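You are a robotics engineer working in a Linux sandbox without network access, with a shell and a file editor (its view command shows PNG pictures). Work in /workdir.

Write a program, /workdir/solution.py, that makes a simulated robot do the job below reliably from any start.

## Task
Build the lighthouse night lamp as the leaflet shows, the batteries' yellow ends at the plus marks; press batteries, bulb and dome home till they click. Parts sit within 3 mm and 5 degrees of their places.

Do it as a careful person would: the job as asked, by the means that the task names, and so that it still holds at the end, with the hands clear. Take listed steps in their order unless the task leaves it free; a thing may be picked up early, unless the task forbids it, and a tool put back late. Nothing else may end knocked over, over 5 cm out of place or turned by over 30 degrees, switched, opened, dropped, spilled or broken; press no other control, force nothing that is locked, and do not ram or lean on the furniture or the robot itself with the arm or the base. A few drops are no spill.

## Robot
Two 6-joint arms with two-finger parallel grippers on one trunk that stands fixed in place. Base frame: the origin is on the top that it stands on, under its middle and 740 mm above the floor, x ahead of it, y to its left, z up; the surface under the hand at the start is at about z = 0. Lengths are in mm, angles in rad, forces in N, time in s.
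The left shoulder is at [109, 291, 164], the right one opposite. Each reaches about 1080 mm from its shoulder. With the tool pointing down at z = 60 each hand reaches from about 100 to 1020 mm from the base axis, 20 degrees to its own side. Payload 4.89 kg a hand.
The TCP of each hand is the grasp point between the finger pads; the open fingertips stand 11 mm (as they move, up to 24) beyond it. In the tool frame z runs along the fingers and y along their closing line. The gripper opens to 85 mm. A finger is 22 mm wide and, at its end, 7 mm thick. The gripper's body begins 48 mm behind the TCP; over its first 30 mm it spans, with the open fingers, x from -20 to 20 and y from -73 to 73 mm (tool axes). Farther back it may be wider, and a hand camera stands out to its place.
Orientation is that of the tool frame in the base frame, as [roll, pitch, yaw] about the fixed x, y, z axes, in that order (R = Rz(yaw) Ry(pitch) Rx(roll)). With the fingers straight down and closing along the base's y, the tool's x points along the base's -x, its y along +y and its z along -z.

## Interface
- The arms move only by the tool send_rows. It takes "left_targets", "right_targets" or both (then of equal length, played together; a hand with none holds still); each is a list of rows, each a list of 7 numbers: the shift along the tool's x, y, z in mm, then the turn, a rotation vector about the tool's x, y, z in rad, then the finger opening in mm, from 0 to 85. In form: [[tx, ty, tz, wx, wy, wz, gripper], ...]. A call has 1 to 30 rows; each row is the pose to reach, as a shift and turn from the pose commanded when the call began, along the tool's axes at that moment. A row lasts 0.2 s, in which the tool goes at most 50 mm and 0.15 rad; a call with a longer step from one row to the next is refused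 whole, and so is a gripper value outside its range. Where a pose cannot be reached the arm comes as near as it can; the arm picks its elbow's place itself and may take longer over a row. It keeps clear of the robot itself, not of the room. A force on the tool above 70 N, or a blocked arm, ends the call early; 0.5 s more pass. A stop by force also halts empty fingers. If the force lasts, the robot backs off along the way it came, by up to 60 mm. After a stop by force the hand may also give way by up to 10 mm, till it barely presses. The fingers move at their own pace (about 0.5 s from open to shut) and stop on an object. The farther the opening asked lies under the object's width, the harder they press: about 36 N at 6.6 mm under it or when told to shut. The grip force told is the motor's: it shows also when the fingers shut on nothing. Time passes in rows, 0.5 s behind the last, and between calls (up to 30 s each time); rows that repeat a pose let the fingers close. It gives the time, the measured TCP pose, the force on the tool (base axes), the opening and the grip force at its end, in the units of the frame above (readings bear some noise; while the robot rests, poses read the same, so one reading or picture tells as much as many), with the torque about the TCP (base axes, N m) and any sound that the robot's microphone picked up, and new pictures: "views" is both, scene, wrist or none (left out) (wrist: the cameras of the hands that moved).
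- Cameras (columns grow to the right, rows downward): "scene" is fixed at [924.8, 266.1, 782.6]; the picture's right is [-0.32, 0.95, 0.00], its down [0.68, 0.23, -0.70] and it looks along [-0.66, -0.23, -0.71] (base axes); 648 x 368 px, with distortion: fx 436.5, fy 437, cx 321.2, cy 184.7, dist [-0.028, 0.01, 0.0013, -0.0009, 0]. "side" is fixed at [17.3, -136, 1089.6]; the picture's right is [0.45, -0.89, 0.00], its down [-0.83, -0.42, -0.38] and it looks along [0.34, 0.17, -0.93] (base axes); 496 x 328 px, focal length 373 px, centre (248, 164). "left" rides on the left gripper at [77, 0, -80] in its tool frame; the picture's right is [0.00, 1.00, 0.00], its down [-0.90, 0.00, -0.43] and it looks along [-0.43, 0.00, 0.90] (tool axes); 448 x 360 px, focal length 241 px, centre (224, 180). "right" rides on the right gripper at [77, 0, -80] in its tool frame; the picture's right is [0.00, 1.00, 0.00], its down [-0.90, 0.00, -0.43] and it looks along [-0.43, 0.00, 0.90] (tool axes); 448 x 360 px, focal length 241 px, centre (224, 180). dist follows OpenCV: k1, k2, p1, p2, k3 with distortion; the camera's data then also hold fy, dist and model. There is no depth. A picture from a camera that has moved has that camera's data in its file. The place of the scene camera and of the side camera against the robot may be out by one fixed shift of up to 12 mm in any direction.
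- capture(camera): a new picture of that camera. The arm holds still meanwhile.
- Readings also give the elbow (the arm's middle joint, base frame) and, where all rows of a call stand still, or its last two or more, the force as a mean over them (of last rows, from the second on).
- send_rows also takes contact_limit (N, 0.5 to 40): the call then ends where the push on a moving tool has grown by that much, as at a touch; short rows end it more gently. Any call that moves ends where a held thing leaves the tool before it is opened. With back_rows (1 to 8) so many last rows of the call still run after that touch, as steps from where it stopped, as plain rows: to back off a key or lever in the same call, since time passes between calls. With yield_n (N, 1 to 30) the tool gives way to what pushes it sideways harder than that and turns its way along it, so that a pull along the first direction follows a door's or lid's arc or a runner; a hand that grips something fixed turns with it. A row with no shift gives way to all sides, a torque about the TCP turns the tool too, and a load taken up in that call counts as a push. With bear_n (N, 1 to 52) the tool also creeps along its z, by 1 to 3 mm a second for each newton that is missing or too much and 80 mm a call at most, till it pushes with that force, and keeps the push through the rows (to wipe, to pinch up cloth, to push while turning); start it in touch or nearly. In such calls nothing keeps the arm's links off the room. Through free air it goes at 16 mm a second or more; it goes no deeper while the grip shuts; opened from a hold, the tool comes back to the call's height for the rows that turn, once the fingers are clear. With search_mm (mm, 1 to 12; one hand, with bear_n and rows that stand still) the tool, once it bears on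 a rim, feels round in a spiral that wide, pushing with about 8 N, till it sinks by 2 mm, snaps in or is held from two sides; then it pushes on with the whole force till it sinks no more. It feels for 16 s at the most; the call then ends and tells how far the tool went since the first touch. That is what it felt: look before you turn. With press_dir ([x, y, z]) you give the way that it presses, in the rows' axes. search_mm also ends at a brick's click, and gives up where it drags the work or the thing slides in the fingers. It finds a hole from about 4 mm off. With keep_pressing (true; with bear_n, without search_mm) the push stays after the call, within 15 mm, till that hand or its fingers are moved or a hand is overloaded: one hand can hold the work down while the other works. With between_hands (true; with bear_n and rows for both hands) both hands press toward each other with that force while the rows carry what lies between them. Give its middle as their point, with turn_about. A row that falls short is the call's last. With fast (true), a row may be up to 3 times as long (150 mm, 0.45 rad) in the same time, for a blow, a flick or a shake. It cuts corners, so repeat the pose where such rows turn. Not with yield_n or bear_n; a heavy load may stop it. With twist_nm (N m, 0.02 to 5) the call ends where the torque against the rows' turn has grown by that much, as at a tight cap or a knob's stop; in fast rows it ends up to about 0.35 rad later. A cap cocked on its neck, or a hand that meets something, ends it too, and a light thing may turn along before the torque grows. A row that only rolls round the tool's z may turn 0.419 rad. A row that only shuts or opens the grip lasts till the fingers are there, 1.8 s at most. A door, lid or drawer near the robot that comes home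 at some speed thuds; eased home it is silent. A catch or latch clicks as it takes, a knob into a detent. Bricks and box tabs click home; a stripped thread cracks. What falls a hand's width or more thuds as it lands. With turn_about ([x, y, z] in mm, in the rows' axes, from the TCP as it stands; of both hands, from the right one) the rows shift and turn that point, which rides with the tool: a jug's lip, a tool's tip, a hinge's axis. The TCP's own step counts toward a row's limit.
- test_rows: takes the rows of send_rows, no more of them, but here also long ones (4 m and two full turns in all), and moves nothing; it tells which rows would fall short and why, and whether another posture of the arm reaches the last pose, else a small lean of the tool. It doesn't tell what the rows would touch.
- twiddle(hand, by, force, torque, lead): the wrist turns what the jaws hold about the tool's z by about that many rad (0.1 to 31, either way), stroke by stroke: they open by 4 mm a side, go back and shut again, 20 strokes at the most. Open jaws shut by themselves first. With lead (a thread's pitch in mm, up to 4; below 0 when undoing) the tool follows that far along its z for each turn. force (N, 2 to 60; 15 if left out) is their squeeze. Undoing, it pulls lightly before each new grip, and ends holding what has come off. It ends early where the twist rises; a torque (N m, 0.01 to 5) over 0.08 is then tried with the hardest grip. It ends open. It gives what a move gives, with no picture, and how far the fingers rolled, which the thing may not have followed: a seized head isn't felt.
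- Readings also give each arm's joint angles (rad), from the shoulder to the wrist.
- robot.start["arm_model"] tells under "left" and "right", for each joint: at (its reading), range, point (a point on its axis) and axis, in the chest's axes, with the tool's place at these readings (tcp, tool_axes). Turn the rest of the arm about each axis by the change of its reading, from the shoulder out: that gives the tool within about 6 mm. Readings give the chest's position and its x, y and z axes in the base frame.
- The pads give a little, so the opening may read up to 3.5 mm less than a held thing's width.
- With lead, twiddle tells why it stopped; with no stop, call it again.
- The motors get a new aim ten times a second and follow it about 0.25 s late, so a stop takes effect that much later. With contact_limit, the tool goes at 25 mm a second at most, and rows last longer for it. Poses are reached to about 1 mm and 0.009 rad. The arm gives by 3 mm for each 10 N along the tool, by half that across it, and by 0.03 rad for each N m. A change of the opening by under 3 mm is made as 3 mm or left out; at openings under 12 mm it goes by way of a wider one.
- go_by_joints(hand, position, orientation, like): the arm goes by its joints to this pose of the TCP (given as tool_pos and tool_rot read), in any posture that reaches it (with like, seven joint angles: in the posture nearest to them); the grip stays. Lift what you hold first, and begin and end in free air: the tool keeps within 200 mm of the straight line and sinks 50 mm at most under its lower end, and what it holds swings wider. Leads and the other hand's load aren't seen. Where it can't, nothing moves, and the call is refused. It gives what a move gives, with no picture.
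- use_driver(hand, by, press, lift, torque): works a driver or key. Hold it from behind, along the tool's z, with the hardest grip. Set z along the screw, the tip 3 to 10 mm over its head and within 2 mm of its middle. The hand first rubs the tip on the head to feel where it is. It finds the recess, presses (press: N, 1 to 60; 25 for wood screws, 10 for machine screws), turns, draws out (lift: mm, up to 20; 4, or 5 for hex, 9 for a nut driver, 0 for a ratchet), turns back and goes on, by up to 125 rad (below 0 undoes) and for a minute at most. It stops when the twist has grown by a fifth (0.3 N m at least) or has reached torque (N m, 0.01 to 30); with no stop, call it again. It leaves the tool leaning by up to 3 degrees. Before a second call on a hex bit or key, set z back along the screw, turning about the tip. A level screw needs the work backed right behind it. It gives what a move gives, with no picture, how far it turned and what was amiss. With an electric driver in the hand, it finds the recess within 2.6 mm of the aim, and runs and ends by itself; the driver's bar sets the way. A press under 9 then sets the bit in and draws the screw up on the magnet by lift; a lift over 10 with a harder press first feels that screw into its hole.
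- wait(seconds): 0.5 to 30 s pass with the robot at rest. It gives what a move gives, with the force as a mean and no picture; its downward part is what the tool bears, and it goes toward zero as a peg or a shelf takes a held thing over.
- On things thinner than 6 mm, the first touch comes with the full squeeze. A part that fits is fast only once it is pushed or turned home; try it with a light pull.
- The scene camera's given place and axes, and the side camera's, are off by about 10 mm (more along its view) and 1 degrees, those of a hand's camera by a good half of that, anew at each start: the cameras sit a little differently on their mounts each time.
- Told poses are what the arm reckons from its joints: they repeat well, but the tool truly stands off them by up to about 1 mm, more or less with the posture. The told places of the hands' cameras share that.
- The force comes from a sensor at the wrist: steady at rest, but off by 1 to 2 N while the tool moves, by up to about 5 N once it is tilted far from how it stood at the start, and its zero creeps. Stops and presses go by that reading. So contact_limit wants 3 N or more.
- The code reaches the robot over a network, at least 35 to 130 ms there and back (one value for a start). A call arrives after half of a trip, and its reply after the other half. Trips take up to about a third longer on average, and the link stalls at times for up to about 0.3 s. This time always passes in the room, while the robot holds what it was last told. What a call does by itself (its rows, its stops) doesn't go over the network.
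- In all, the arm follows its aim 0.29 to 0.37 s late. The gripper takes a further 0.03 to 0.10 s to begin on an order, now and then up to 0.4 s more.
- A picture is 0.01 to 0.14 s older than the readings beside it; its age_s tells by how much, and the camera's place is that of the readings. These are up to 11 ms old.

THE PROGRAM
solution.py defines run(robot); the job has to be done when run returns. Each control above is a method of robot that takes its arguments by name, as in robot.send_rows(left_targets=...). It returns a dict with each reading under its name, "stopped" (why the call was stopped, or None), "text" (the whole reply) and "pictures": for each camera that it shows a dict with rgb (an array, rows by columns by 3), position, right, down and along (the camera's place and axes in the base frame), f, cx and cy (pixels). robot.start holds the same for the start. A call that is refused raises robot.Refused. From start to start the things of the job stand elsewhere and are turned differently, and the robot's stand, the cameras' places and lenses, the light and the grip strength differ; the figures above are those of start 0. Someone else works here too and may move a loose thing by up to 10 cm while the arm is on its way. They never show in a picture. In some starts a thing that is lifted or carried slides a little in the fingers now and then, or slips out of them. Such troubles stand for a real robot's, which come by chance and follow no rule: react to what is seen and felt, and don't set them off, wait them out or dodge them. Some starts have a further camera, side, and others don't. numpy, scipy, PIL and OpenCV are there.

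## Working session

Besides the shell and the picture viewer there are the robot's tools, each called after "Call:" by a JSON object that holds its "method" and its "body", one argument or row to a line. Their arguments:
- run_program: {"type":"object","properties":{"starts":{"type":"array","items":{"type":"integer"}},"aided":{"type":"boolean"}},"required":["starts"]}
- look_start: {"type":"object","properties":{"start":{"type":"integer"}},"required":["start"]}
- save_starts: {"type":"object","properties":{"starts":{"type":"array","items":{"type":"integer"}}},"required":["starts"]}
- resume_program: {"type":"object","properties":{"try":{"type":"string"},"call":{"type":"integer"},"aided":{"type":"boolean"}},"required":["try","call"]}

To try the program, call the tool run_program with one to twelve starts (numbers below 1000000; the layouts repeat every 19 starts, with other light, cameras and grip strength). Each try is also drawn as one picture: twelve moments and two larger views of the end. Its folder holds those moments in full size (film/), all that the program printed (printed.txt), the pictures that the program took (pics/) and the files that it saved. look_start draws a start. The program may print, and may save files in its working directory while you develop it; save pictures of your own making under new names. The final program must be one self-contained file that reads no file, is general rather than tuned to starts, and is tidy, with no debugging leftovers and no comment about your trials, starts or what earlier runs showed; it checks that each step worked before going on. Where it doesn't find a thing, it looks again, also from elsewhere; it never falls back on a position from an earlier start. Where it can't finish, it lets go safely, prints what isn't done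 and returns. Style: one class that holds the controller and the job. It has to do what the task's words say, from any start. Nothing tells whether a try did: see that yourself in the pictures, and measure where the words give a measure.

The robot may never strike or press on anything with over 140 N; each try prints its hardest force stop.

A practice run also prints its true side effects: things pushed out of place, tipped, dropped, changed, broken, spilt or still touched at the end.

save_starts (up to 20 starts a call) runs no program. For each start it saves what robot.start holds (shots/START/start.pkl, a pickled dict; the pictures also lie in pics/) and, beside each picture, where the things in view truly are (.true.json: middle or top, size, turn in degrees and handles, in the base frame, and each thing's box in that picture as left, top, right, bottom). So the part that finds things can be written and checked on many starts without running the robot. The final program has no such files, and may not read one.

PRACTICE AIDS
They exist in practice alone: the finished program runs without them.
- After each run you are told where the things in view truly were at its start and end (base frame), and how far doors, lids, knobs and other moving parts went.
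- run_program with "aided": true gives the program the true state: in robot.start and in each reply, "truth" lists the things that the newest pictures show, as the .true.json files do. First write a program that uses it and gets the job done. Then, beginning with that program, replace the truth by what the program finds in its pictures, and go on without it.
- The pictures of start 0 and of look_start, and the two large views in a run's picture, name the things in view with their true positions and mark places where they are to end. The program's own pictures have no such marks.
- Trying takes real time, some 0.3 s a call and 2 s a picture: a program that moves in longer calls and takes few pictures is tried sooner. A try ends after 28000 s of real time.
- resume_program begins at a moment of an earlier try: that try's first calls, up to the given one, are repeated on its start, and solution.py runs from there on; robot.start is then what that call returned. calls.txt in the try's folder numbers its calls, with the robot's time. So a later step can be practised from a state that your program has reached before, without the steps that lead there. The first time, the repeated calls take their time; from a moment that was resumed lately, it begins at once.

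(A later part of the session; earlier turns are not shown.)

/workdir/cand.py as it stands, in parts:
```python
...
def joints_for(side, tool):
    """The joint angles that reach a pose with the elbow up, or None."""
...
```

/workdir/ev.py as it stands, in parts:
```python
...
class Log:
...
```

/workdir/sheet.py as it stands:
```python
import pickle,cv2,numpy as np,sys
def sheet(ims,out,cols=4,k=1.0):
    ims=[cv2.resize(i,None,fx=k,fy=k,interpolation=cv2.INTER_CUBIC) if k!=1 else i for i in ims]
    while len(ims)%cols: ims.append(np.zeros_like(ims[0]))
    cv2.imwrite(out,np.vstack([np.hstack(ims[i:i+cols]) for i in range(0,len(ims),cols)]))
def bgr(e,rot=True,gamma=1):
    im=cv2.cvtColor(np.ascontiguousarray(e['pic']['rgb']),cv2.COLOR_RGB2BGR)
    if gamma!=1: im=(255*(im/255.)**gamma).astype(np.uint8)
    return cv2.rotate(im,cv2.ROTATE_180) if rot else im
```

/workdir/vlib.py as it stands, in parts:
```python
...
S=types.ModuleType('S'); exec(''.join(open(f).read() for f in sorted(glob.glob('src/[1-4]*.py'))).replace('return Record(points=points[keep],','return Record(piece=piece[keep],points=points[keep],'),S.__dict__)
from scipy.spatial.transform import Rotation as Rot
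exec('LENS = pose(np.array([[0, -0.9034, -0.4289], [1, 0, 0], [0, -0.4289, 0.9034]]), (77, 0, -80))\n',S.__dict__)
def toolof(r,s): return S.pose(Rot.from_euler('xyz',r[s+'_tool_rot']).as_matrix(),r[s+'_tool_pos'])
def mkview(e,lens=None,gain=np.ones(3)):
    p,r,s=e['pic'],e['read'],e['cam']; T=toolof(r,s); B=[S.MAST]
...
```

```bash
cd /workdir; for s in 600 602 603 604 605; do echo "== $s"; grep -n "FORCED\|LOST\|UNDONE" runs/033_start$s/dev.txt | cut -c1-140; tail -22 runs/033_start$s/dev.txt | grep -v "^ \|^Trace\|^$" | tail -8 | cut -c1-210; done; echo == 601; grep -A2 "FORCED" runs/033_start601/dev.txt | cut -c1-200;  cat ev.py; cat vlib.py | head -60
```

```text
== 600
20:116s v16 FORCED DROP battery [292. -46. 103.]
21:119s v16 LOST battery [367.   4.  85.]
98s v15 plan battery direct right cost 1.03 w 14/24 skew 0 lean 0/0 [20.  0. 25.]
103s v16 last battery sc 0.78 sh 4.0 rest - [ 157.9 -120.3    7.2] d [-0.2  0.1 -0. ] tilt 90.0 yaw -60.9 T[158.0, -120.0, 7.0] err[-0.1 -0.3  0.2] tilt 0 yaw 119.0
110s v16   gripped 14.0 14 [-0.2 -0.1  0.3] [-0.2, -0.3, -0.6] 32.8
116s v16 FORCED DROP battery [292. -46. 103.]
119s v16 LOST battery [367.   4.  85.]
130s v18 refit battery sc 0.01 sh 2.0 rest 0 [378.4 -25.1  53.5] d [11.9 -5.  13.5] tilt 0.0 yaw 0.1 T[287.0, -48.0, 36.0] err[91.4 22.9 17.5] tilt 19 yaw -139.0
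220s v42 Traceback (most recent call last):
RuntimeError: the battery is nowhere to be seen
== 602
20:118s v16 FORCED DROP battery [251. -10. 122.]
21:122s v16 LOST battery [283.  -6.  95.]
85:477s v59 FORCED DROP roof [ 415. -112.  146.]
86:480s v59 LOST roof [351. -20. 108.]
192:991s v121 FORCED DROP narrowest ring [320. 211. 122.]
194:994s v121 LOST narrowest ring [349.  83. 164.]
226:1166s v144 FORCED DROP bulb [208. 381.  70.]
227:1168s v144 LOST bulb [186. 390.  40.]
240:1300s v159 UNDONE gallery
242:1312s v161 UNDONE narrowest ring
1336s v165 refit narrowest ring sc 0.89 sh 0.5 rest None [349.7  84.2 136.4] d [ 0.7  0.2 -0.7] tilt 1.2 yaw -88.4 T[350.0, 84.0, 137.0] err[-0.3  0.2 -0.7] tilt 0 yaw -88.0
1336s v165 neighbour gallery sc 0.10 sh 2.0 rest None [348.5  83.3 159. ] d [-0.9 -0.4  1. ] tilt 2.3 yaw -91.9 T[423.0, 33.0, 32.0] err[-74.5  50.3 128.5] tilt 151 yaw 97.0
1336s v165 refit gallery sc 0.30 sh 0.4 rest None [358.6  96.6  37.8] d [   9.3   12.8 -120.2] tilt 8.4 yaw 0.9 T[423.0, 33.0, 32.0] err[-64.4  63.4   7.3] tilt 151 yaw 97.0
1452s v189 Traceback (most recent call last):
RuntimeError: the gallery is nowhere to be seen
== 603
20:125s v16 FORCED DROP battery [322. -37. 103.]
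21:128s v16 LOST battery [367.   4.  85.]
104s v15 plan battery direct right cost 1.63 w 14/19 skew 0 lean 0/0 [18.5  0.  25. ]
113s v16 last battery sc 0.79 sh 4.0 rest - [ 166.3 -121.9    7.2] d [-0.1 -0.1  0. ] tilt 90.0 yaw 22.3 T[166.0, -122.0, 7.0] err[0.3 0.1 0.2] tilt 0 yaw -158.0
121s v16   gripped 13.9 14 [-0.4 -0.8  0.3] [-0.4, 0.5, 0.2] 22.6
125s v16 FORCED DROP battery [322. -37. 103.]
128s v16 LOST battery [367.   4.  85.]
139s v18 refit battery sc 0.01 sh 2.0 rest 0 [377.9 -26.4  53.5] d [11.5 -5.8 13.5] tilt 0.0 yaw -0.1 T[306.0, -27.0, 36.0] err[71.9  0.6 17.5] tilt 131 yaw -137.0
242s v42 Traceback (most recent call last):
RuntimeError: the battery is nowhere to be seen
== 604
60:259s v37 FORCED DROP roof [ 416. -317.  105.]
61:262s v37 LOST roof [ 405. -270.   54.]
80:345s v50 FORCED DROP tree [264.  23. 110.]
81:348s v50 LOST tree [282.  42.  74.]
653s v121 refit tree sc 0.15 sh 2.0 rest 0 [231.1  15.   36.8] d [ 10.6 -12.1  16.3] tilt 0.0 yaw 0.2 T[263.0, 25.0, 57.0] err[-31.9 -10.  -20. ] tilt 3 yaw -166.0
743s v142 found tree sc 0.61 sh 0.5 rest - [222.1  27.1  20.5] d [0. 0. 0.] tilt 89.5 yaw -10.4 T[264.0, 25.0, 57.0] err[-41.7   2.  -36.5] tilt 0 yaw -166.0
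757s v144 refit tree sc 0.09 sh 2.0 rest 1 [217.7  21.1  20.7] d [-4.3 -6.   0.2] tilt 90.0 yaw -87.4 T[264.0, 25.0, 57.0] err[-46.2  -4.1 -36.3] tilt 0 yaw -166.0
852s v165 found tree sc 0.62 sh 0.5 rest - [220.   27.4  20.6] d [0. 0. 0.] tilt 89.0 yaw -4.8 T[264.0, 25.0, 57.0] err[-43.8   2.4 -36.4] tilt 0 yaw -166.0
859s v167 refit tree sc 0.16 sh 2.0 rest 1 [225.   19.1  20.7] d [ 5.  -8.3  0.1] tilt 90.0 yaw 20.4 T[264.0, 25.0, 57.0] err[-38.8  -5.8 -36.3] tilt 0 yaw -166.0
947s v188 found tree sc 0.61 sh 0.5 rest - [220.1  27.   20.5] d [0. 0. 0.] tilt 89.3 yaw -12.5 T[264.0, 25.0, 57.0] err[-43.7   2.  -36.5] tilt 0 yaw -166.0
947s v188 Traceback (most recent call last):
RuntimeError: the tree cannot be made out
== 605
34:169s v23 FORCED DROP battery [ 233. -156.   87.]
35:173s v23 LOST battery [334.  -0.  86.]
228s v34 refit battery sc 0.26 sh 2.0 rest None [ 242.7 -148.6   18.7] d [12.5  8.3  1.9] tilt 95.4 yaw -165.5 T[233.0, -157.0, 28.0] err[ 9.7  8.4 -9.3] tilt 22 yaw -161.0
232s v35 found battery sc 0.77 sh 1.0 rest - [ 234.8 -156.    16.8] d [0. 0. 0.] tilt 90.0 yaw -161.5 T[233.0, -157.0, 28.0] err[  1.8   1.  -11.2] tilt 22 yaw -161.0
245s v37 refit battery sc 0.30 sh 2.0 rest 1 [ 246.1 -160.2   16.2] d [11.3 -4.2 -0.6] tilt 90.0 yaw -161.4 T[233.0, -157.0, 28.0] err[ 13.1  -3.2 -11.8] tilt 22 yaw -161.0
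248s v38 found battery sc 0.75 sh 1.0 rest - [ 230.2 -157.8   16.8] d [0. 0. 0.] tilt 89.4 yaw -162.2 T[233.0, -157.0, 28.0] err[ -2.8  -0.8 -11.2] tilt 22 yaw -161.0
256s v40 refit battery sc 0.29 sh 2.0 rest 1 [ 232.4 -158.3   16.2] d [ 2.2 -0.5 -0.6] tilt 90.0 yaw -161.5 T[233.0, -157.0, 28.0] err[ -0.6  -1.3 -11.8] tilt 22 yaw -161.0
260s v41 found battery sc 0.71 sh 1.0 rest - [ 231.1 -155.1   16.7] d [0. 0. 0.] tilt 91.4 yaw -162.4 T[233.0, -157.0, 28.0] err[ -1.9   1.9 -11.3] tilt 22 yaw -161.0
260s v41 Traceback (most recent call last):
RuntimeError: the battery cannot be made out
== 601
122s v16 FORCED DROP battery [254.  22.  87.]
126s v16 LOST battery [304.  17.  78.]
140s v18 refit battery sc 0.77 sh 2.0 rest 1 [ 147.1 -164.8    7.2] d [-0.1 -0.1  2.1] tilt 90.0 yaw 67.6 T[147.0, -164.0, 7.0] err[ 0.1 -0.8  0.2] tilt 74 yaw 68.0
--
294s v41 FORCED DROP roof [ 422. -194.  136.]
297s v41 LOST roof [384. -74. 101.]
308s v43 built house sc 0.80 sh 2.0 rest - [350.8 -20.2  48.6] d [-0.   0.5 -0.3] tilt 0.2 yaw -90.1 T[351.0, -20.0, 49.0] err[-0.2 -0.2 -0.3] tilt 0 yaw 90.0
--
499s v68 FORCED DROP widest ring [418. 200.  83.]
501s v68 LOST widest ring [374. 124.  73.]
508s v69 found widest ring sc 0.65 sh 1.0 rest - [417.3 194.3  25.9] d [0. 0. 0.] tilt 175.4 yaw -177.2 T[416.0, 198.0, 27.0] err[ 1.3 -3.7 -1. ] tilt 0 yaw 17.0
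--
806s v112 FORCED DROP bulb [204. 316.  67.]
809s v112 LOST bulb [236. 366.  78.]
823s v114 built gallery sc 0.77 sh 2.0 rest - [348.8  84.4 157.5] d [ 0.1  0.  -0.5] tilt 1.5 yaw -90.2 T[349.0, 84.0, 160.0] err[-0.2  0.4 -1. ] tilt 0 yaw -32.0
--
1071s v143 FORCED DROP dome [311. -98. 207.]
1072s v143   STOP/SOUND left {}  ['heard: thud']
1074s v143 LOST dome [349.  46. 226.]
from vlib import *
KN={k.name:k for k in S.KIT}
def shape(n): return S.BASE_SHAPE if n=='base' else S.LEAFLET_SHAPE if n=='leaflet' else S.HOLDER_SHAPE if n=='holder' else KN[n].shape
class Log:
    def __init__(s,d):
        s.d=d; s.__dict__.update(pickle.load(open(f'runs/{d}/log.pkl','rb'))); s.cache={}
    def view(s,n):
        if n not in s.cache:
            v=s.views[n]; raw=cv2.imdecode(v['png'],1)
            s.cache[n]=S.Record(raw=raw,image=cv2.GaussianBlur(raw.astype(np.float32),(0,0),.6)*s.gain[v['side']],tool=v['tool'],camera=v['tool']@s.lens[v['side']],focal=v['focal'],middle=v['middle'],balls=v['balls'],side=v['side'],fields={},carried=[],truth=v['truth'],number=n)
        return s.cache[n]
    def others(s,e): return [S.Record(shape=shape(n),frame=f) for n,f in e['others']]
    def draw(s,e,size=400,margin=1.3,frame=None): return [draw(shape(e['kind']),e['frame'] if frame is None else frame,s.view(n),s.others(e),size,margin,label=f"v{n} {e['what']}") for n in e['views']]
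if __name__=='__main__':
    import sys
    ims=[]
    for a in sys.argv[1:]:
        d,*ns=a.split(':'); L=Log(d)
        for n in ns:
            if n[0]=='r': ims.append(cv2.resize(L.view(int(n[1:])).raw[::-1,::-1,::-1],(400,400)))
            else: ims+=[i for e in L.events if e['views'] and e['views'][-1]==int(n.rstrip('ah')) and (n[-1] not in 'ah' or e['what'][0]==n[-1]) for i in L.draw(e)]
    sheet(ims,'v/a.png',min(4,len(ims)))
import pickle,glob,json,numpy as np,cv2
from sheet import sheet
import types
S=types.ModuleType('S'); exec(''.join(open(f).read() for f in sorted(glob.glob('src/[1-4]*.py'))).replace('return Record(points=points[keep],','return Record(piece=piece[keep],points=points[keep],'),S.__dict__)
from scipy.spatial.transform import Rotation as Rot
exec('LENS = pose(np.array([[0, -0.9034, -0.4289], [1, 0, 0], [0, -0.4289, 0.9034]]), (77, 0, -80))\n',S.__dict__)
def toolof(r,s): return S.pose(Rot.from_euler('xyz',r[s+'_tool_rot']).as_matrix(),r[s+'_tool_pos'])
def mkview(e,lens=None,gain=np.ones(3)):
    p,r,s=e['pic'],e['read'],e['cam']; T=toolof(r,s); B=[S.MAST]
    for k in S.SIDES:
        q=np.delete(r[k+'_joint angles'],2); B.append(np.column_stack([S.arm_at(k,q)[1][0],S.ARM_RADII])[:(len(S.ARM_RADII) if k!=s else 35)])
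        c=S.SHOULDER*S.MIRROR[k]; B.append(S.beads((c[0],c[1],10),(c[0],c[1],170),7,70))
    h=S.hand_balls(r[s+'_gripper_width']); h=h[h[:,0]<30]; h=h[h[:,2]>-110]
    B.append(np.column_stack([S.carry(T,h[:,:3]),h[:,3]+1.2]))
    return S.Record(image=cv2.GaussianBlur(p['rgb'].astype(np.float32),(0,0),.6)*np.float32(gain),raw=p['rgb'],tool=T,camera=T@(S.LENS if lens is None else lens),focal=p['f'],middle=np.array([p['cx']-.5,p['cy']-.5]),balls=np.vstack(B),side=s,name=e['name'],fields={},carried=[])
def draw(shape,frame,v,others=(),size=400,margin=1.35,gamma=.8,label=None):
    c=S.carry(S.inverse(v.camera)@frame,shape.middle); m=S.project(v,c[None])[0]; r=min(shape.radius*v.focal/c[2]*margin,230); k=size/2/r
    A=np.array([[-k,0,size/2+k*m[0]],[0,-k,size/2+k*m[1]]])
    im=cv2.warpAffine(np.ascontiguousarray((255*(v.raw[...,::-1]/255.)**gamma).astype(np.uint8)),A,(size,size),flags=cv2.INTER_CUBIC)
    e=S.outline(shape,frame,v,others)
    if e:
        S.match(e,2)
        for p,o,me in zip(e.places,e.offsets,e.merits):
            q=A@np.r_[p,1]; cv2.circle(im,(int(q[0]*16),int(q[1]*16)),20,(0,255,0) if me*np.exp(-.5*(o/.9)**2)>.5 else (255,0,255),-1,cv2.LINE_AA,4)
        cv2.putText(im,f'{S.support(e):.2f} {e.share:.2f} {label or ""}',(3,14),0,.5,(0,0,0),2); cv2.putText(im,f'{S.support(e):.2f} {e.share:.2f} {label or ""}',(3,14),0,.5,(255,255,255))
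    return im
def truth(s):
    seen={}
    for f in sorted(glob.glob(f'shots/{s%19}/pics/*.true.json')):
        for t in json.load(open(f))['things']: seen[(t['name'],tuple(t['centre']))]=t
    return list(seen.values())
from scipy.optimize import least_squares
def refit(make,P,inst,reach=2.5,fixed=(),sig=3):
    """inst: list of (frame,views,others); one update of the shape parameters"""
    sh=make(P); E=[]
    for F,V,O in inst:
        for v in V:
            e=S.outline(sh,F,v,O)
            if e: S.match(e,reach); E.append((S.inverse(v.camera)@F,e))
    keys=[k for k in P if k not in fixed]; x0=np.array([P[k] for k in keys],float)
    def res(x):
        s=make({**P,**dict(zip(keys,x))}); out=[]
        for L,e in E:
            p=S.project(e.view,S.carry(L,s.points)); sg=np.where(sh.hollow[e.piece],-1,1)[:,None]; n=e.normals*sg
            h=np.maximum.reduceat(n@p.T,[a for a,b in s.spans],axis=1)[np.arange(len(n)),e.piece]
            out.append(h-(n*e.goals).sum(1))
        return np.concatenate(out)
    w0=np.concatenate([e.merits*e.weights for _,e in E]); r=res(x0)
    J=np.column_stack([(res(x0+.1*d)-res(x0-.1*d))/.2 for d in np.eye(len(x0))]); dx=np.zeros(len(x0))
    for _ in range(8):
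        w=w0/(1+((r+J@dx)/(.3*reach))**2)**2; H=J.T@(J*w[:,None])+np.eye(len(x0))*sig; dx=-np.linalg.solve(H,J.T@(w*r))
    return {**P,**dict(zip(keys,x0+dx))}
def show(P): print(' '.join(f'{k}={v:.2f}' for k,v in P.items()))
RUNS=sorted(glob.glob('runs/009_*')+glob.glob('runs/010_*'))
```

```bash
cd /workdir; cat src/40_vision.py
```

```text
# ---------------------------------------------------------------------------- seeing


def likeness(colour, rgb):
    """How much pixels look like a colour: above 0 they pass for it, and 1 is a clear step."""
    red, green, blue = np.moveaxis(rgb, -1, 0) + 6
    total = red + green + blue
    if colour == "red":
        return ((red - green - 1.2 * np.maximum(green - blue, 0)) / total - 0.05) / 0.06
    if colour == "green":
        return ((green - np.maximum(red, blue)) / total - 0.01) / 0.04
    if colour == "yellow":
        return ((green - blue - 0.7 * np.maximum(red - green, 0)) / total - 0.085) / 0.05
    if colour == "blue":
        return ((blue - red) / total - 0.11) / 0.05
    if colour == "brown":
        return (red - blue) / total / 0.04
    tint = np.abs(red - blue) / total
    if colour == "white":
        return (np.log(blue / 70) - 2.5 * tint) / 0.15
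    if colour == "glass":
        return (np.log(blue / 55) - 3.5 * np.abs(red - 0.9 * blue) / total) / 0.12
    if colour == "black":
        return (np.log(190 / np.maximum(red, blue)) - 1.5 * tint) / 0.15
    return (0.085 - tint) / 0.04


def ramp(values):
    return np.clip(0.5 + 0.5 * values, 0, 1)


def project(view, points):
    """The pixels of points given in the camera's frame."""
    return points[:, :2] / np.maximum(points[:, 2:], 1) * view.focal + view.middle


def pixels_at(image, places):
    return cv2.remap(image, places.astype(np.float32), None, cv2.INTER_LINEAR, borderMode=cv2.BORDER_REPLICATE)


def cast(shape, origin, rays):
    """Where rays from one origin first meet a shape, in rays' lengths, and on which of its pieces."""
    if not len(shape.planes):
        return np.full(len(rays), np.inf), np.zeros(len(rays), int)
    slope = rays.astype(np.float32) @ shape.planes[:, :3].T
    reach = -(shape.planes @ np.append(origin, 1).astype(np.float32)) / np.where(slope == 0, 1e-9, slope)
    enter = np.maximum.reduceat(np.where(slope < 0, reach, -np.inf), shape.firsts, axis=1)
    leave = np.minimum.reduceat(np.where(slope < 0, np.inf, reach), shape.firsts, axis=1)
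    enter[(enter > leave) | (leave < 0)] = np.inf
    return enter.min(1), shape.opaque[enter.argmin(1)]


def screened(view, points, others):
    """Which points of the base frame the robot or other things hide from a view."""
    eye = view.camera[:3, 3]
    rays = points - eye
    lengths = np.linalg.norm(rays, axis=1)
    balls = view.balls[:, :3] - eye
    along = np.clip(unit(rays) @ balls.T, 0, lengths[:, None])
    hidden = ((balls ** 2).sum(1) - 2 * along * (unit(rays) @ balls.T) + along ** 2 < view.balls[:, 3] ** 2).any(1)
    for other in others + view.carried:
        middle = carry(other.frame, other.shape.middle) - eye
        nearest = np.clip(rays @ middle / lengths ** 2, 0, 1)[:, None] * rays
        near = ~hidden & (np.linalg.norm(nearest - middle, axis=1) < other.shape.radius)
        if near.any():
            reach = cast(other.shape, carry(inverse(other.frame), eye), rays[near] @ other.frame[:3, :3])[0]
            hidden[near] = (1 - reach) * lengths[near] > 2.5
    return hidden


def outline(shape, frame, view, others, fineness=11):
    """Points on the edges that a shape shows in a view, or None if it shows too few."""
    local = inverse(view.camera) @ frame
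    middle = carry(local, shape.middle)
    if middle[2] < 30:
        return None
    corners = carry(local, shape.points)
    flat = project(view, corners).astype(np.float32)
    step = np.clip(shape.radius * view.focal / middle[2], 22, 55) / fineness
    loops = [first + cv2.convexHull(flat[first:last], returnPoints=False)[:, 0] for first, last in shape.spans]
    starts, ends = np.concatenate(loops), np.concatenate([np.roll(loop, -1) for loop in loops])
    sides = flat[ends] - flat[starts]
    lengths = np.minimum(np.linalg.norm(sides, axis=1), 900) * (np.minimum(corners[starts, 2], corners[ends, 2]) > 20)
    marks = np.arange(step / 2, lengths.sum(), step)
    side = np.minimum(np.searchsorted(np.cumsum(lengths), marks), len(lengths) - 1)
    share = ((np.cumsum(lengths)[side] - marks) / (lengths[side] + 1e-9))[:, None]
    points = shape.points[starts[side]] * share + shape.points[ends[side]] * (1 - share)
    piece = np.repeat(np.arange(len(loops)), [len(loop) for loop in loops])[side]
    normals = unit(sides[side] @ np.array([[0.0, -1.0], [1.0, 0.0]]))
    seen = carry(local, points)
    places = project(view, seen)
    beside = np.column_stack([(places + 0.6 * normals - view.middle) / view.focal, np.ones(len(places))])
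    reach, behind = cast(shape, inverse(local)[:3, 3], beside @ local[:3, :3])
    open_to_view = reach > seen[:, 2] - 1.5
    keep = open_to_view & np.all((places > 4) & (places < np.array(view.image.shape[1::-1]) - 5), axis=1)
    if keep.sum() >= 8:
        keep[keep] = ~screened(view, carry(frame, points[keep]), others)
    if keep.sum() < 8:
        return None
    inner, outer = shape.colours[piece], np.where(np.isfinite(reach), shape.colours[behind], "")
    hollow = shape.hollow[piece]
    weights = np.where((inner == outer) | shape.faint[piece], 0.3, 1.0)
    return Record(points=points[keep], places=places[keep], normals=(normals * np.where(hollow, -1, 1)[:, None])[keep],
                  inner=inner[keep], outer=outer[keep], weights=weights[keep], view=view,
                  share=weights[keep].sum() / weights[open_to_view].sum())


def match(edges, reach):
    """Looks across each edge for the step of colour that it should show, up to so many pixels off."""
    offsets = np.arange(-np.ceil(reach) - 3, np.ceil(reach) + 3.1, 0.5)
    strip = pixels_at(edges.view.image, edges.places[:, None] + offsets[:, None] * edges.normals[:, None])
    change = strip[:, 5:-3] - strip[:, 3:-5]
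    light = change.mean(-1, keepdims=True)
    steps = np.sqrt(light[..., 0] ** 2 + 1.5 * ((change - light) ** 2).sum(-1)) / (strip[:, 4:-4].mean(-1) + 40)
    inside, outside, offsets = strip[:, 1:-7], strip[:, 7:-1], offsets[4:-4]
    fitting = np.ones_like(steps)
    for colour in set(edges.inner):
        chosen = edges.inner == colour
        ours, theirs = likeness(colour, inside[chosen]), likeness(colour, outside[chosen])
        stands_out = ramp(2 * (ours - theirs) - 0.4)
        stands_out[(edges.outer[chosen] == colour) | (colour in ("grey", "brown"))] = 1
        fitting[chosen] = ramp(ours + 0.5) * stands_out
    before, here, after = steps[:, :-2], steps[:, 1:-1], steps[:, 2:]
    merit = (here >= before) * (here > after) * fitting[:, 1:-1] * here ** 2 / (here ** 2 + 0.035 ** 2)
    best = (merit * np.sqrt(here) * np.exp(-0.5 * (offsets[1:-1] / (0.8 * reach)) ** 2)).argmax(1)
    row = np.arange(len(best))
    a, b, c = before[row, best], here[row, best], after[row, best]
    edges.offsets = offsets[1:-1][best] + np.clip(0.25 * (c - a) / (2 * b - a - c + 1e-9), -0.3, 0.3)
    edges.merits = merit[row, best]
    edges.goals = edges.places + edges.offsets[:, None] * edges.normals
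    return edges


def pulls(edges, frame, camera, reach):
    """Each edge's miss in pixels, its weight, and how the miss changes as the point moves (base axes)."""
    view, seen = edges.view, carry(inverse(camera) @ frame, edges.points)
    misses = ((project(view, seen) - edges.goals) * edges.normals).sum(1)
    slopes = np.column_stack([edges.normals, -(edges.normals * seen[:, :2]).sum(1) / seen[:, 2]]) * view.focal / seen[:, 2:]
    weights = edges.weights * edges.merits / (1 + (misses / (0.3 + 0.35 * reach)) ** 2) ** 2 / (0.5 + 0.2 * reach) ** 2
    return misses, weights, slopes @ camera[:3, :3].T


def support(edges):
    """The share of the edges that lie on a fitting step of colour."""
    return float(edges.weights @ (edges.merits * np.exp(-0.5 * (edges.offsets / 0.9) ** 2)) / edges.weights.sum())


def fit(shape, frame, views, others, slack, reaches=(6, 3, 2), axes=np.eye(3)):
    """Moves a shape from a first guess till its edges lie on those of the pictures.

    slack tells how far the guess may be off, along and about the three axes.
    """
    frame, moved, stiffness = frame.copy(), np.zeros(6), np.diag(1 / np.square(slack))
    for reach in reaches:
        found = [match(edges, reach) for edges in (outline(shape, frame, view, others) for view in views) if edges]
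        for _ in range(3 if found else 0):
            middle, lhs, rhs = carry(frame, shape.middle), stiffness.copy(), stiffness @ moved
            for edges in found:
                misses, weights, slopes = pulls(edges, frame, edges.view.camera, reach)
                rows = np.hstack([slopes @ axes, np.cross(carry(frame, edges.points) - middle, slopes) @ axes])
                lhs, rhs = lhs + 0.5 * rows.T @ (rows * weights[:, None]), rhs + 0.5 * rows.T @ (weights * misses)
            change = -np.linalg.solve(lhs, rhs)
            moved += change
            frame = shift(*(middle + axes @ change[:3])) @ turn(axes @ change[3:]) @ shift(*-middle) @ frame
    return judge(shape, frame, views, others)


def judge(shape, frame, views, others):
    """A pose with how well the pictures bear it out (score) and how much of it they show (shown)."""
    found = [match(edges, 2) for edges in (outline(shape, frame, view, others) for view in views) if edges]
    shown = sum(edges.share for edges in found)
    score = sum(support(edges) * edges.share for edges in found) / max(shown, 0.4)
    return Record(frame=frame, score=score, shown=shown)


def colouring(shape, frame, views, others):
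    """The share of a shape's visible faces that have their own colours in the pictures."""
    aims = np.vstack([shape.middle + share * (shape.points - shape.middle) for share in (0.3, 0.6, 0.9)])
    passes = []
    for view in views:
        eye = carry(inverse(frame), view.camera[:3, 3])
        reach, piece = cast(shape, eye, aims - eye)
        for colour in set(shape.colours):
            met = np.isfinite(reach) & (shape.colours[piece] == colour)
            if met.any():
                points = carry(frame, eye + reach[met, None] * (aims[met] - eye))
                pixels = pixels_at(view.image, project(view, carry(inverse(view.camera), points))[None])[0]
                passes += list(ramp(likeness(colour, pixels))[~screened(view, points, others)])
    return float(np.mean(passes)) if passes else 0.0


def mount_camera(shape, frame, views, lens, others, slack):
    """Fits a hand camera's mount together with the place and heading of a shape that stands level."""
    stiffness, moved = np.diag(1 / np.square([*slack, 12, 12, 15, 0.03, 0.03, 0.03])), np.zeros(9)
    for reach in (22, 16, 12, 8, 5, 3, 2, 2):
        for view in views:
            view.camera = view.tool @ lens
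        found = [match(edges, reach) for edges in (outline(shape, frame, view, others) for view in views) if edges]
        for _ in range(4):
            lhs, rhs = stiffness.copy(), stiffness @ moved
            for edges in found:
                camera, points = edges.view.tool @ lens, carry(frame, edges.points)
                misses, weights, slopes = pulls(edges, frame, camera, reach)
                rows = np.hstack([slopes[:, :2], np.cross(points - frame[:3, 3], slopes)[:, 2:], -slopes @ camera[:3, :3],
                                  -np.cross(points - camera[:3, 3], slopes) @ camera[:3, :3]])
                lhs, rhs = lhs + rows.T @ (rows * weights[:, None]), rhs + rows.T @ (weights * misses)
            change = -np.linalg.solve(lhs, rhs)
            moved += change
            frame = shift(change[0], change[1], 0) @ frame @ turn(Z * change[2])
            lens = lens @ shift(*change[3:6]) @ turn(change[6:])
    for view in views:
        view.camera = view.tool @ lens
    return frame, lens
```

```bash
cd /workdir; python3 ev.py 033_start600:r17:r18:r19:r20 033_start603:r17:r18:r19:r20 033_start605:r33:r34:r36:r37 033_start604:r53:r54:r55:r56 ; sed -n '222,250p' runs/033_start602/dev.txt | cut -c1-220; sed -n '76,100p' runs/033_start604/dev.txt | cut -c1-200
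```

```text
1136s v143 refit bulb sc 0.71 sh 3.0 rest 1 [215.8 385.7  16. ] d [ 2.3  0.4 -0.1] tilt 90.0 yaw -80.2 T[215.0, 387.0, 16.0] err[ 0.6 -0.3  0. ] tilt 90 yaw 10.0
1136s v143 plan bulb stage [235. 365.  14.] left cost 6.49 w 14/24 skew 0 lean 45/45 [19.1  0.  25.7]
1156s v144 last bulb sc 0.73 sh 5.0 rest - [215.8 385.8  16. ] d [-0.   0.1  0. ] tilt 90.0 yaw 100.1 T[215.0, 387.0, 16.0] err[ 0.6 -0.3  0. ] tilt 90 yaw 10.0
1162s v144   gripped 14.0 14 [-0.1 -0.1 -0.2] [0.6, -0.3, 0.1] 39.0
1166s v144 FORCED DROP bulb [208. 381.  70.]
1168s v144 LOST bulb [186. 390.  40.]
1184s v146 built gallery sc 0.81 sh 2.0 rest - [349.8  84.1 158. ] d [0.5 0.4 0. ] tilt 0.9 yaw -89.7 T[349.0, 84.0, 160.0] err[ 0.9  0.1 -0.5] tilt 0 yaw -34.0
1188s v147 found bulb sc 0.79 sh 1.0 rest - [173.9 390.1   7.1] d [0. 0. 0.] tilt 89.6 yaw -54.9 T[173.0, 390.0, 7.0] err[0.3 0.9 0.1] tilt 90 yaw 34.0
1207s v150 refit bulb sc 0.80 sh 3.0 rest 1 [173.6 389.2   7. ] d [-0.2 -0.9 -0.1] tilt 90.0 yaw -56.1 T[173.0, 390.0, 7.0] err[ 0.1 -0.   0. ] tilt 90 yaw 34.0
1207s v150 plan bulb stage [303. 367.  16.] right cost 4.82 w 14/19 skew 0 lean 15/15 [21.   0.  15.4]
1228s v151 last bulb sc 0.79 sh 5.0 rest - [173.7 389.1   7. ] d [ 0.  -0.1  0. ] tilt 90.0 yaw 123.7 T[173.0, 390.0, 7.0] err[ 0.1 -0.1  0. ] tilt 90 yaw 34.0
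1228s v151 SHORT right 0 [[1.201, 0.854, 1.243, 2.249, 1.357, -0.943], array([ 1.7, -3.8])] [ 1.34 -0.3   1.1   0.8   1.57  0.8 ] (row 1: the arm would meet the robot's body; short by 21.0 mm and 0.0 rad; another posture
1228s v151 SHORT right 0 [[1.201, 0.854, 1.243, 2.249, 1.357, -0.943], array([ 1.7, -3.8])] [ 1.34 -0.3   1.1   0.8   1.57  0.8 ] (row 1: the arm would meet the robot's body; short by 21.0 mm and 0.0 rad; another posture
1237s v153 built gallery sc 0.74 sh 2.0 rest - [349.4  83.8 158. ] d [0. 0. 0.] tilt 1.3 yaw -90.3 T[349.0, 84.0, 160.0] err[ 0.3 -0.2 -0.5] tilt 0 yaw -34.0
1249s v156 refit bulb sc 0.74 sh 3.0 rest 1 [173.7 389.2   7. ] d [-0.   0.1  0. ] tilt 90.0 yaw -57.3 T[173.0, 390.0, 7.0] err[0.1 0.  0. ] tilt 90 yaw 34.0
1249s v156 plan bulb stage [303. 367.  16.] right cost 5.59 w 14/19 skew 0 lean 30/30 [20.8 -0.  17.9]
1280s v157 last bulb sc 0.78 sh 5.0 rest - [173.8 389.2   7. ] d [0.1 0.  0. ] tilt 90.0 yaw 123.1 T[173.0, 390.0, 7.0] err[0.2 0.  0. ] tilt 90 yaw 34.0
1300s v159 built gallery sc 0.17 sh 2.0 rest - [349.5  83.9 163.6] d [0.2 0.2 5.6] tilt 2.2 yaw -89.9 T[363.0, 61.0, 162.0] err[-13.4  22.9   3.1] tilt 8 yaw -28.0
1300s v159 UNDONE gallery
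1312s v161 built narrowest ring sc 0.11 sh 0.7 rest - [347.9  83.2 137.5] d [-1.1 -0.8  0.4] tilt 0.2 yaw -85.2 T[361.0, 64.0, 140.0] err[-13.1  19.2  -2.6] tilt 8 yaw -88.0
1312s v161 UNDONE narrowest ring
1323s v163 built second narrowest ring sc 0.41 sh 0.8 rest - [350.2  83.9 107.1] d [ 1.1 -0.   0. ] tilt 0.6 yaw -89.9 T[350.0, 84.0, 107.0] err[ 0.2 -0.1  0. ] tilt 0 yaw -160.0
1336s v165 refit narrowest ring sc 0.89 sh 0.5 rest None [349.7  84.2 136.4] d [ 0.7  0.2 -0.7] tilt 1.2 yaw -88.4 T[350.0, 84.0, 137.0] err[-0.3  0.2 -0.7] tilt 0 yaw -88.0
1336s v165 neighbour gallery sc 0.10 sh 2.0 rest None [348.5  83.3 159. ] d [-0.9 -0.4  1. ] tilt 2.3 yaw -91.9 T[423.0, 33.0, 32.0] err[-74.5  50.3 128.5] tilt 151 yaw 97.0
1336s v165 refit gallery sc 0.30 sh 0.4 rest None [358.6  96.6  37.8] d [   9.3   12.8 -120.2] tilt 8.4 yaw 0.9 T[423.0, 33.0, 32.0] err[-64.4  63.4   7.3] tilt 151 yaw 97.0
1452s v189 Traceback (most recent call last):
  File "solution.py", line 1889, in work
    step()
    ~~~~^^
327s v49 refit tree sc 0.82 sh 2.0 rest 0 [171.1 -48.7  27.8] d [ 0.4  0.3 -0. ] tilt 0.0 yaw 1.5 T[171.0, -49.0, 28.0] err[0.1 0.3 0. ] tilt 0 yaw -169.0
327s v49 plan tree direct left cost 0.18 w 23.5/34 skew 0 lean 0/0 [ 0.   0.  41.7]
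337s v50 last tree sc 0.77 sh 4.0 rest - [170.9 -48.8  27.8] d [-0.2 -0.1 -0. ] tilt 0.0 yaw 1.7 T[171.0, -49.0, 28.0] err[-0.1  0.2 -0. ] tilt 0 yaw -169.0
342s v50   gripped 23.4 23.5 [ 0.2  0.3 -0.2] [-0.8, 0.4, 0.8] 24.9
345s v50 FORCED DROP tree [264.  23. 110.]
348s v50 LOST tree [282.  42.  74.]
359s v52 refit tree sc 0.19 sh 2.0 rest 1 [269.1  27.2  40.7] d [-13.5 -14.8 -16.1] tilt 90.0 yaw -84.9 T[264.0, 25.0, 57.0] err[  5.1   2.  -16.3] tilt 0 yaw -165.0
434s v73 found tree sc 0.61 sh 0.5 rest - [220.   27.1  20.6] d [0. 0. 0.] tilt 89.3 yaw -11.9 T[264.0, 25.0, 57.0] err[-43.8   2.1 -36.4] tilt 0 yaw -165.0
441s v75 refit tree sc 0.13 sh 2.0 rest 1 [217.8  20.5  20.7] d [-2.2 -6.6  0.2] tilt 90.0 yaw 87.6 T[264.0, 25.0, 57.0] err[-46.2  -4.3 -36.3] tilt 0 yaw -165.0
531s v96 found tree sc 0.62 sh 0.5 rest - [219.7  27.3  20.6] d [0. 0. 0.] tilt 89.3 yaw -5.9 T[264.0, 25.0, 57.0] err[-44.1   2.3 -36.4] tilt 0 yaw -165.0
550s v98 refit tree sc 0.10 sh 2.0 rest 1 [212.6  19.6  20.7] d [-7.1 -7.7  0.2] tilt 90.0 yaw -60.4 T[264.0, 25.0, 57.0] err[-51.3  -5.6 -36.3] tilt 0 yaw -165.0
644s v119 found tree sc 0.62 sh 0.5 rest - [220.5  27.1  20.5] d [0. 0. 0.] tilt 89.3 yaw -10.6 T[264.0, 25.0, 57.0] err[-43.3   2.1 -36.5] tilt 0 yaw -165.0
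653s v121 refit tree sc 0.15 sh 2.0 rest 0 [231.1  15.   36.8] d [ 10.6 -12.1  16.3] tilt 0.0 yaw 0.2 T[263.0, 25.0, 57.0] err[-31.9 -10.  -20. ] tilt 3 yaw -166.0
743s v142 found tree sc 0.61 sh 0.5 rest - [222.1  27.1  20.5] d [0. 0. 0.] tilt 89.5 yaw -10.4 T[264.0, 25.0, 57.0] err[-41.7   2.  -36.5] tilt 0 yaw -166.0
757s v144 refit tree sc 0.09 sh 2.0 rest 1 [217.7  21.1  20.7] d [-4.3 -6.   0.2] tilt 90.0 yaw -87.4 T[264.0, 25.0, 57.0] err[-46.2  -4.1 -36.3] tilt 0 yaw -166.0
852s v165 found tree sc 0.62 sh 0.5 rest - [220.   27.4  20.6] d [0. 0. 0.] tilt 89.0 yaw -4.8 T[264.0, 25.0, 57.0] err[-43.8   2.4 -36.4] tilt 0 yaw -166.0
859s v167 refit tree sc 0.16 sh 2.0 rest 1 [225.   19.1  20.7] d [ 5.  -8.3  0.1] tilt 90.0 yaw 20.4 T[264.0, 25.0, 57.0] err[-38.8  -5.8 -36.3] tilt 0 yaw -166.0
947s v188 found tree sc 0.61 sh 0.5 rest - [220.1  27.   20.5] d [0. 0. 0.] tilt 89.3 yaw -12.5 T[264.0, 25.0, 57.0] err[-43.7   2.  -36.5] tilt 0 yaw -166.0
947s v188 Traceback (most recent call last):
  File "solution.py", line 1889, in work
    step()
    ~~~~^^
  File "solution.py", line 1873, in build
    self.mount(part, place)
    ~~~~~~~~~~^^^^^^^^^^^^^
```

View /workdir/v/a.png

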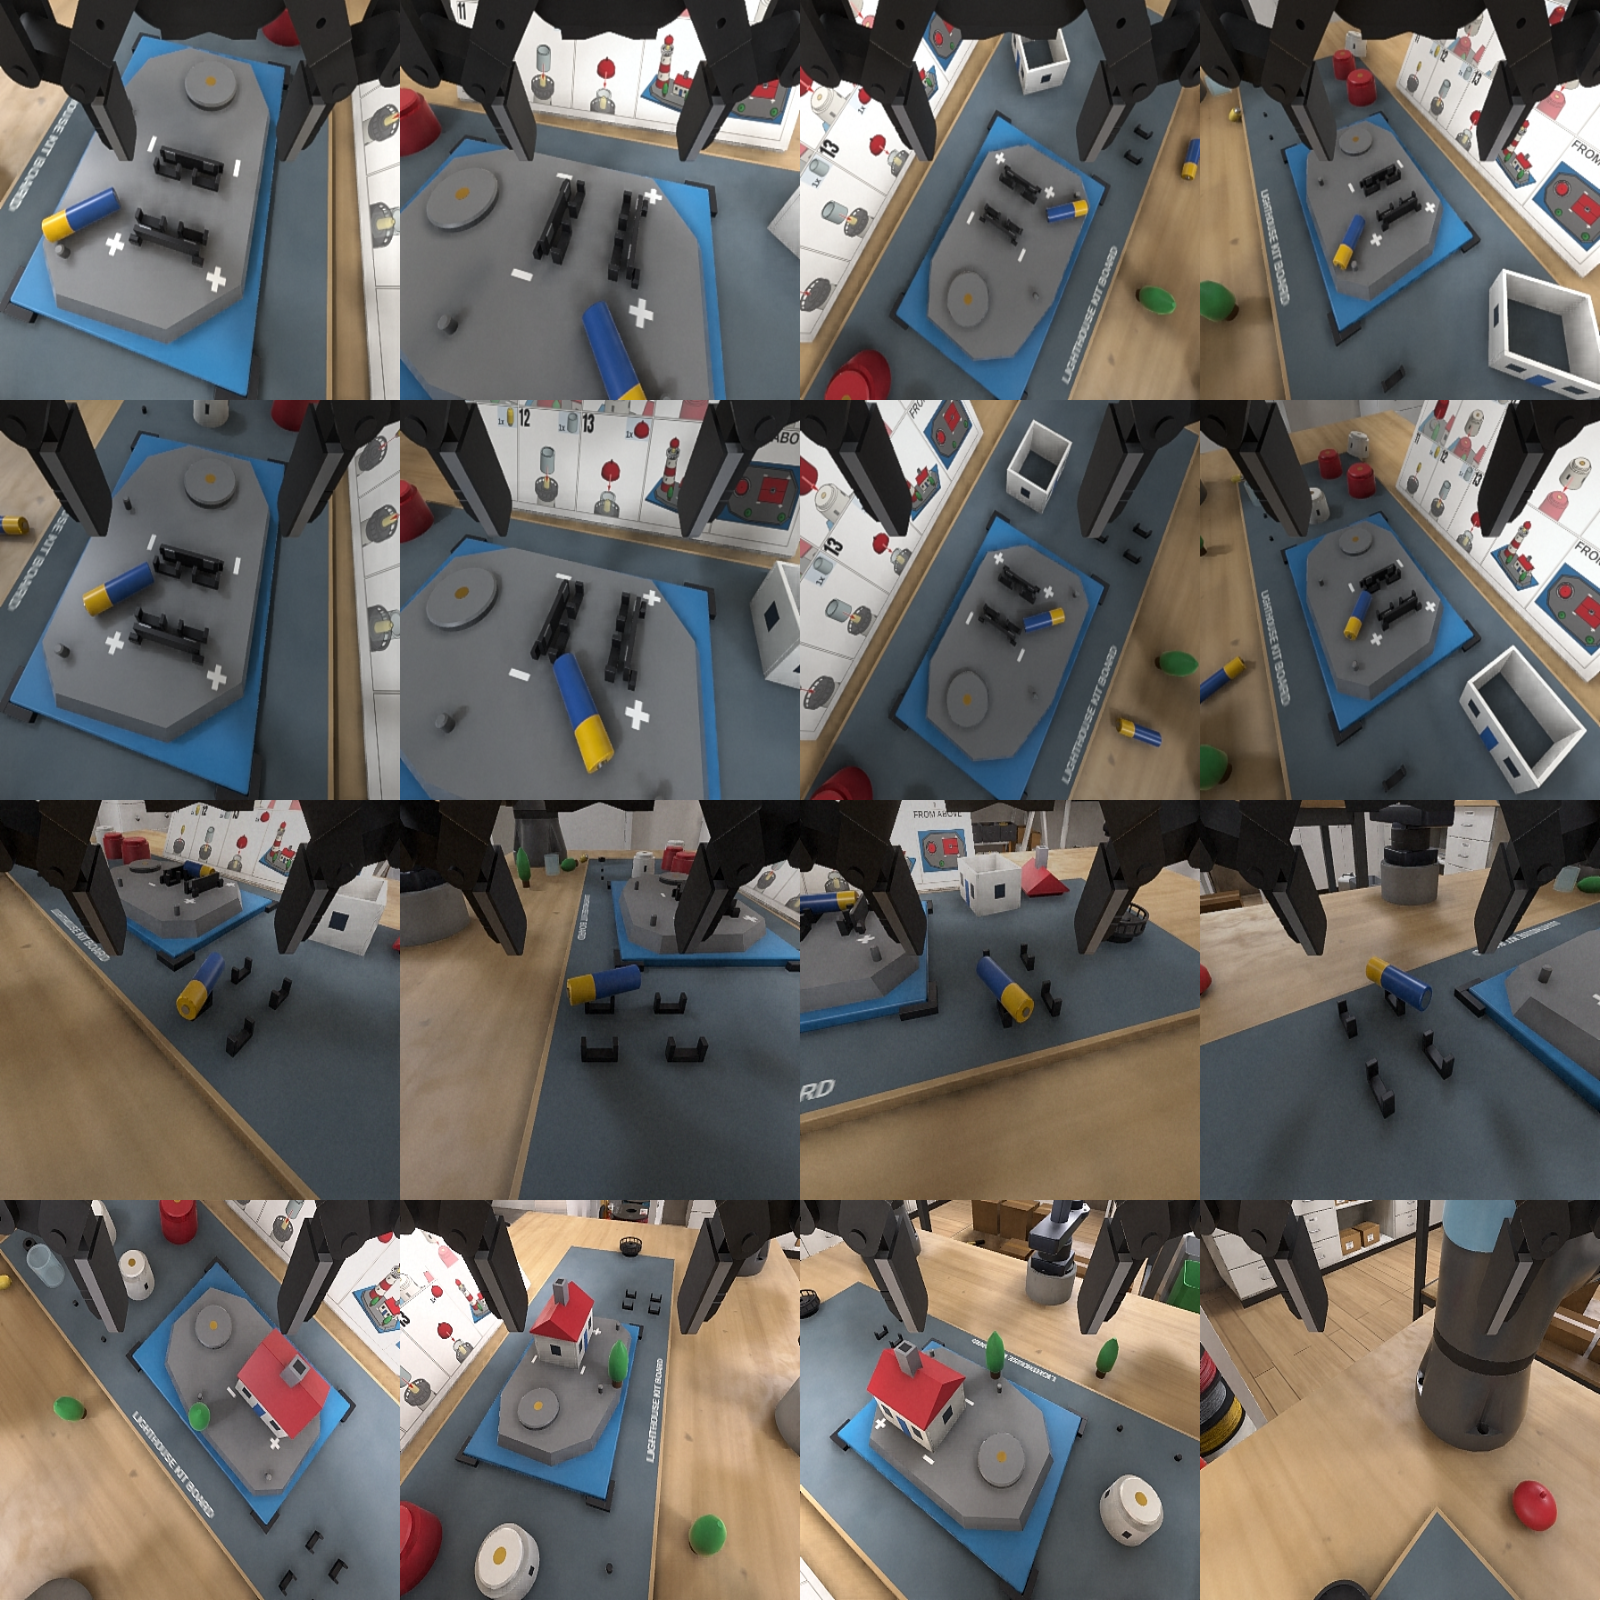

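```bash
cd /workdir; grep -l LOST runs/0[0-2]*/dev.txt runs/030*/dev.txt 2>/dev/null | while read f; do echo $f $(grep LOST $f | cut -c1-60); done; ls runs/*/dev.txt | wc -l; awk '$2>1245 && $2<1315' runs/033_start602/calls.txt | tr '\n' ';'; python3 ev.py 033_start602:r156:r157:r158:r159:r160:r161:r162:r163; python3 - <<'E'
from ev import *
L=Log('033_start602')
for n in range(156,164):
    v=L.views[n]; q=S.joints_for(v['side'],v['tool']); print(n,v['side'],v['clock'],v['tool'][:3,3].round(),q.round(2),[(t['name'][:14],t['centre'],t['tilt']) for t in v['truth'] if t['name'] in('lantern gallery','narrowest tower ring')])
E
```

```text
runs/014_start20/dev.txt 252s v35 LOST roof [ 399. -363. 54.] 469s v61 LOST widest ring [416. 215. 54.]
runs/016_start56/dev.txt 569s v78 LOST widest ring [419. 156. 54.]
runs/016_start58/dev.txt 246s v37 LOST roof [ 421. -248. 79.]
runs/018_start103/dev.txt 155s v22 LOST battery [ 129. -114. 49.] 249s v33 LOST battery [ 207. -136. 64.]
runs/018_start109/dev.txt 578s v61 LOST tree [127. 235. 29.]
63
693 1245.5 s test_rows;694 1248.1 s send_rows;695 1249.0 s send_rows;696 1271.1 s send_rows;697 1271.2 s test_rows;698 1276.3 s send_rows;699 1279.5 s send_rows;700 1280.4 s send_rows;701 1280.5 s test_rows;702 1281.4 s send_rows;703 1283.9 s send_rows;704 1284.9 s send_rows;705 1285.8 s send_rows;706 1286.7 s send_rows;707 1287.9 s send_rows;708 1289.6 s send_rows;709 1290.8 s send_rows;710 1293.8 s send_rows;711 1295.3 s send_rows;712 1296.3 s send_rows;713 1299.1 s send_rows;714 1300.0 s send_rows;715 1305.5 s send_rows;716 1306.4 s send_rows;717 1311.0 s send_rows;718 1312.0 s send_rows;156 right 1249.0 [182. 387.  56.] [ 1.09  0.93  1.03  1.81  0.98 -1.85] [('narrowest towe', [349.0, 84.0, 137.0], 0), ('lantern galler', [349.0, 84.0, 160.0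], 0)]
157 right 1280.4 [191. 362.  75.] [1.1  0.72 1.47 2.48 1.13 2.16] [('narrowest towe', [349.0, 84.0, 137.0], 0), ('lantern galler', [349.0, 84.0, 160.0], 0)]
158 right 1296.3 [346.  81. 230.] [0.83 0.24 1.57 1.74 1.59 2.91] [('narrowest towe', [361.0, 64.0, 140.0], 8), ('lantern galler', [363.0, 61.0, 162.0], 8)]
159 right 1300.0 [336. 107. 225.] [1.04 0.42 1.38 1.53 2.01 2.14] [('narrowest towe', [361.0, 64.0, 140.0], 8), ('lantern galler', [363.0, 61.0, 162.0], 8)]
160 right 1306.4 [344.  76. 201.] [0.82 0.25 1.65 1.82 1.59 2.9 ] [('narrowest towe', [361.0, 64.0, 140.0], 8), ('lantern galler', [363.0, 61.0, 162.0], 8)]
161 right 1312.0 [335.  97. 199.] [1.05 0.36 1.57 1.79 2.07 1.86] [('narrowest towe', [361.0, 64.0, 140.0], 8), ('lantern galler', [363.0, 61.0, 162.0], 8)]
162 right 1316.8 [332.  99. 170.] [1.05 0.39 1.61 1.85 2.06 1.87] [('narrowest towe', [361.0, 64.0, 140.0], 8), ('lantern galler', [363.0, 61.0, 162.0], 8)]
163 right 1322.9 [328.  77. 170.] [0.98 0.17 2.07 2.64 1.89 0.63] [('narrowest towe', [350.0, 84.0, 137.0], 0), ('lantern galler', [423.0, 33.0, 32.0], 151)]
```

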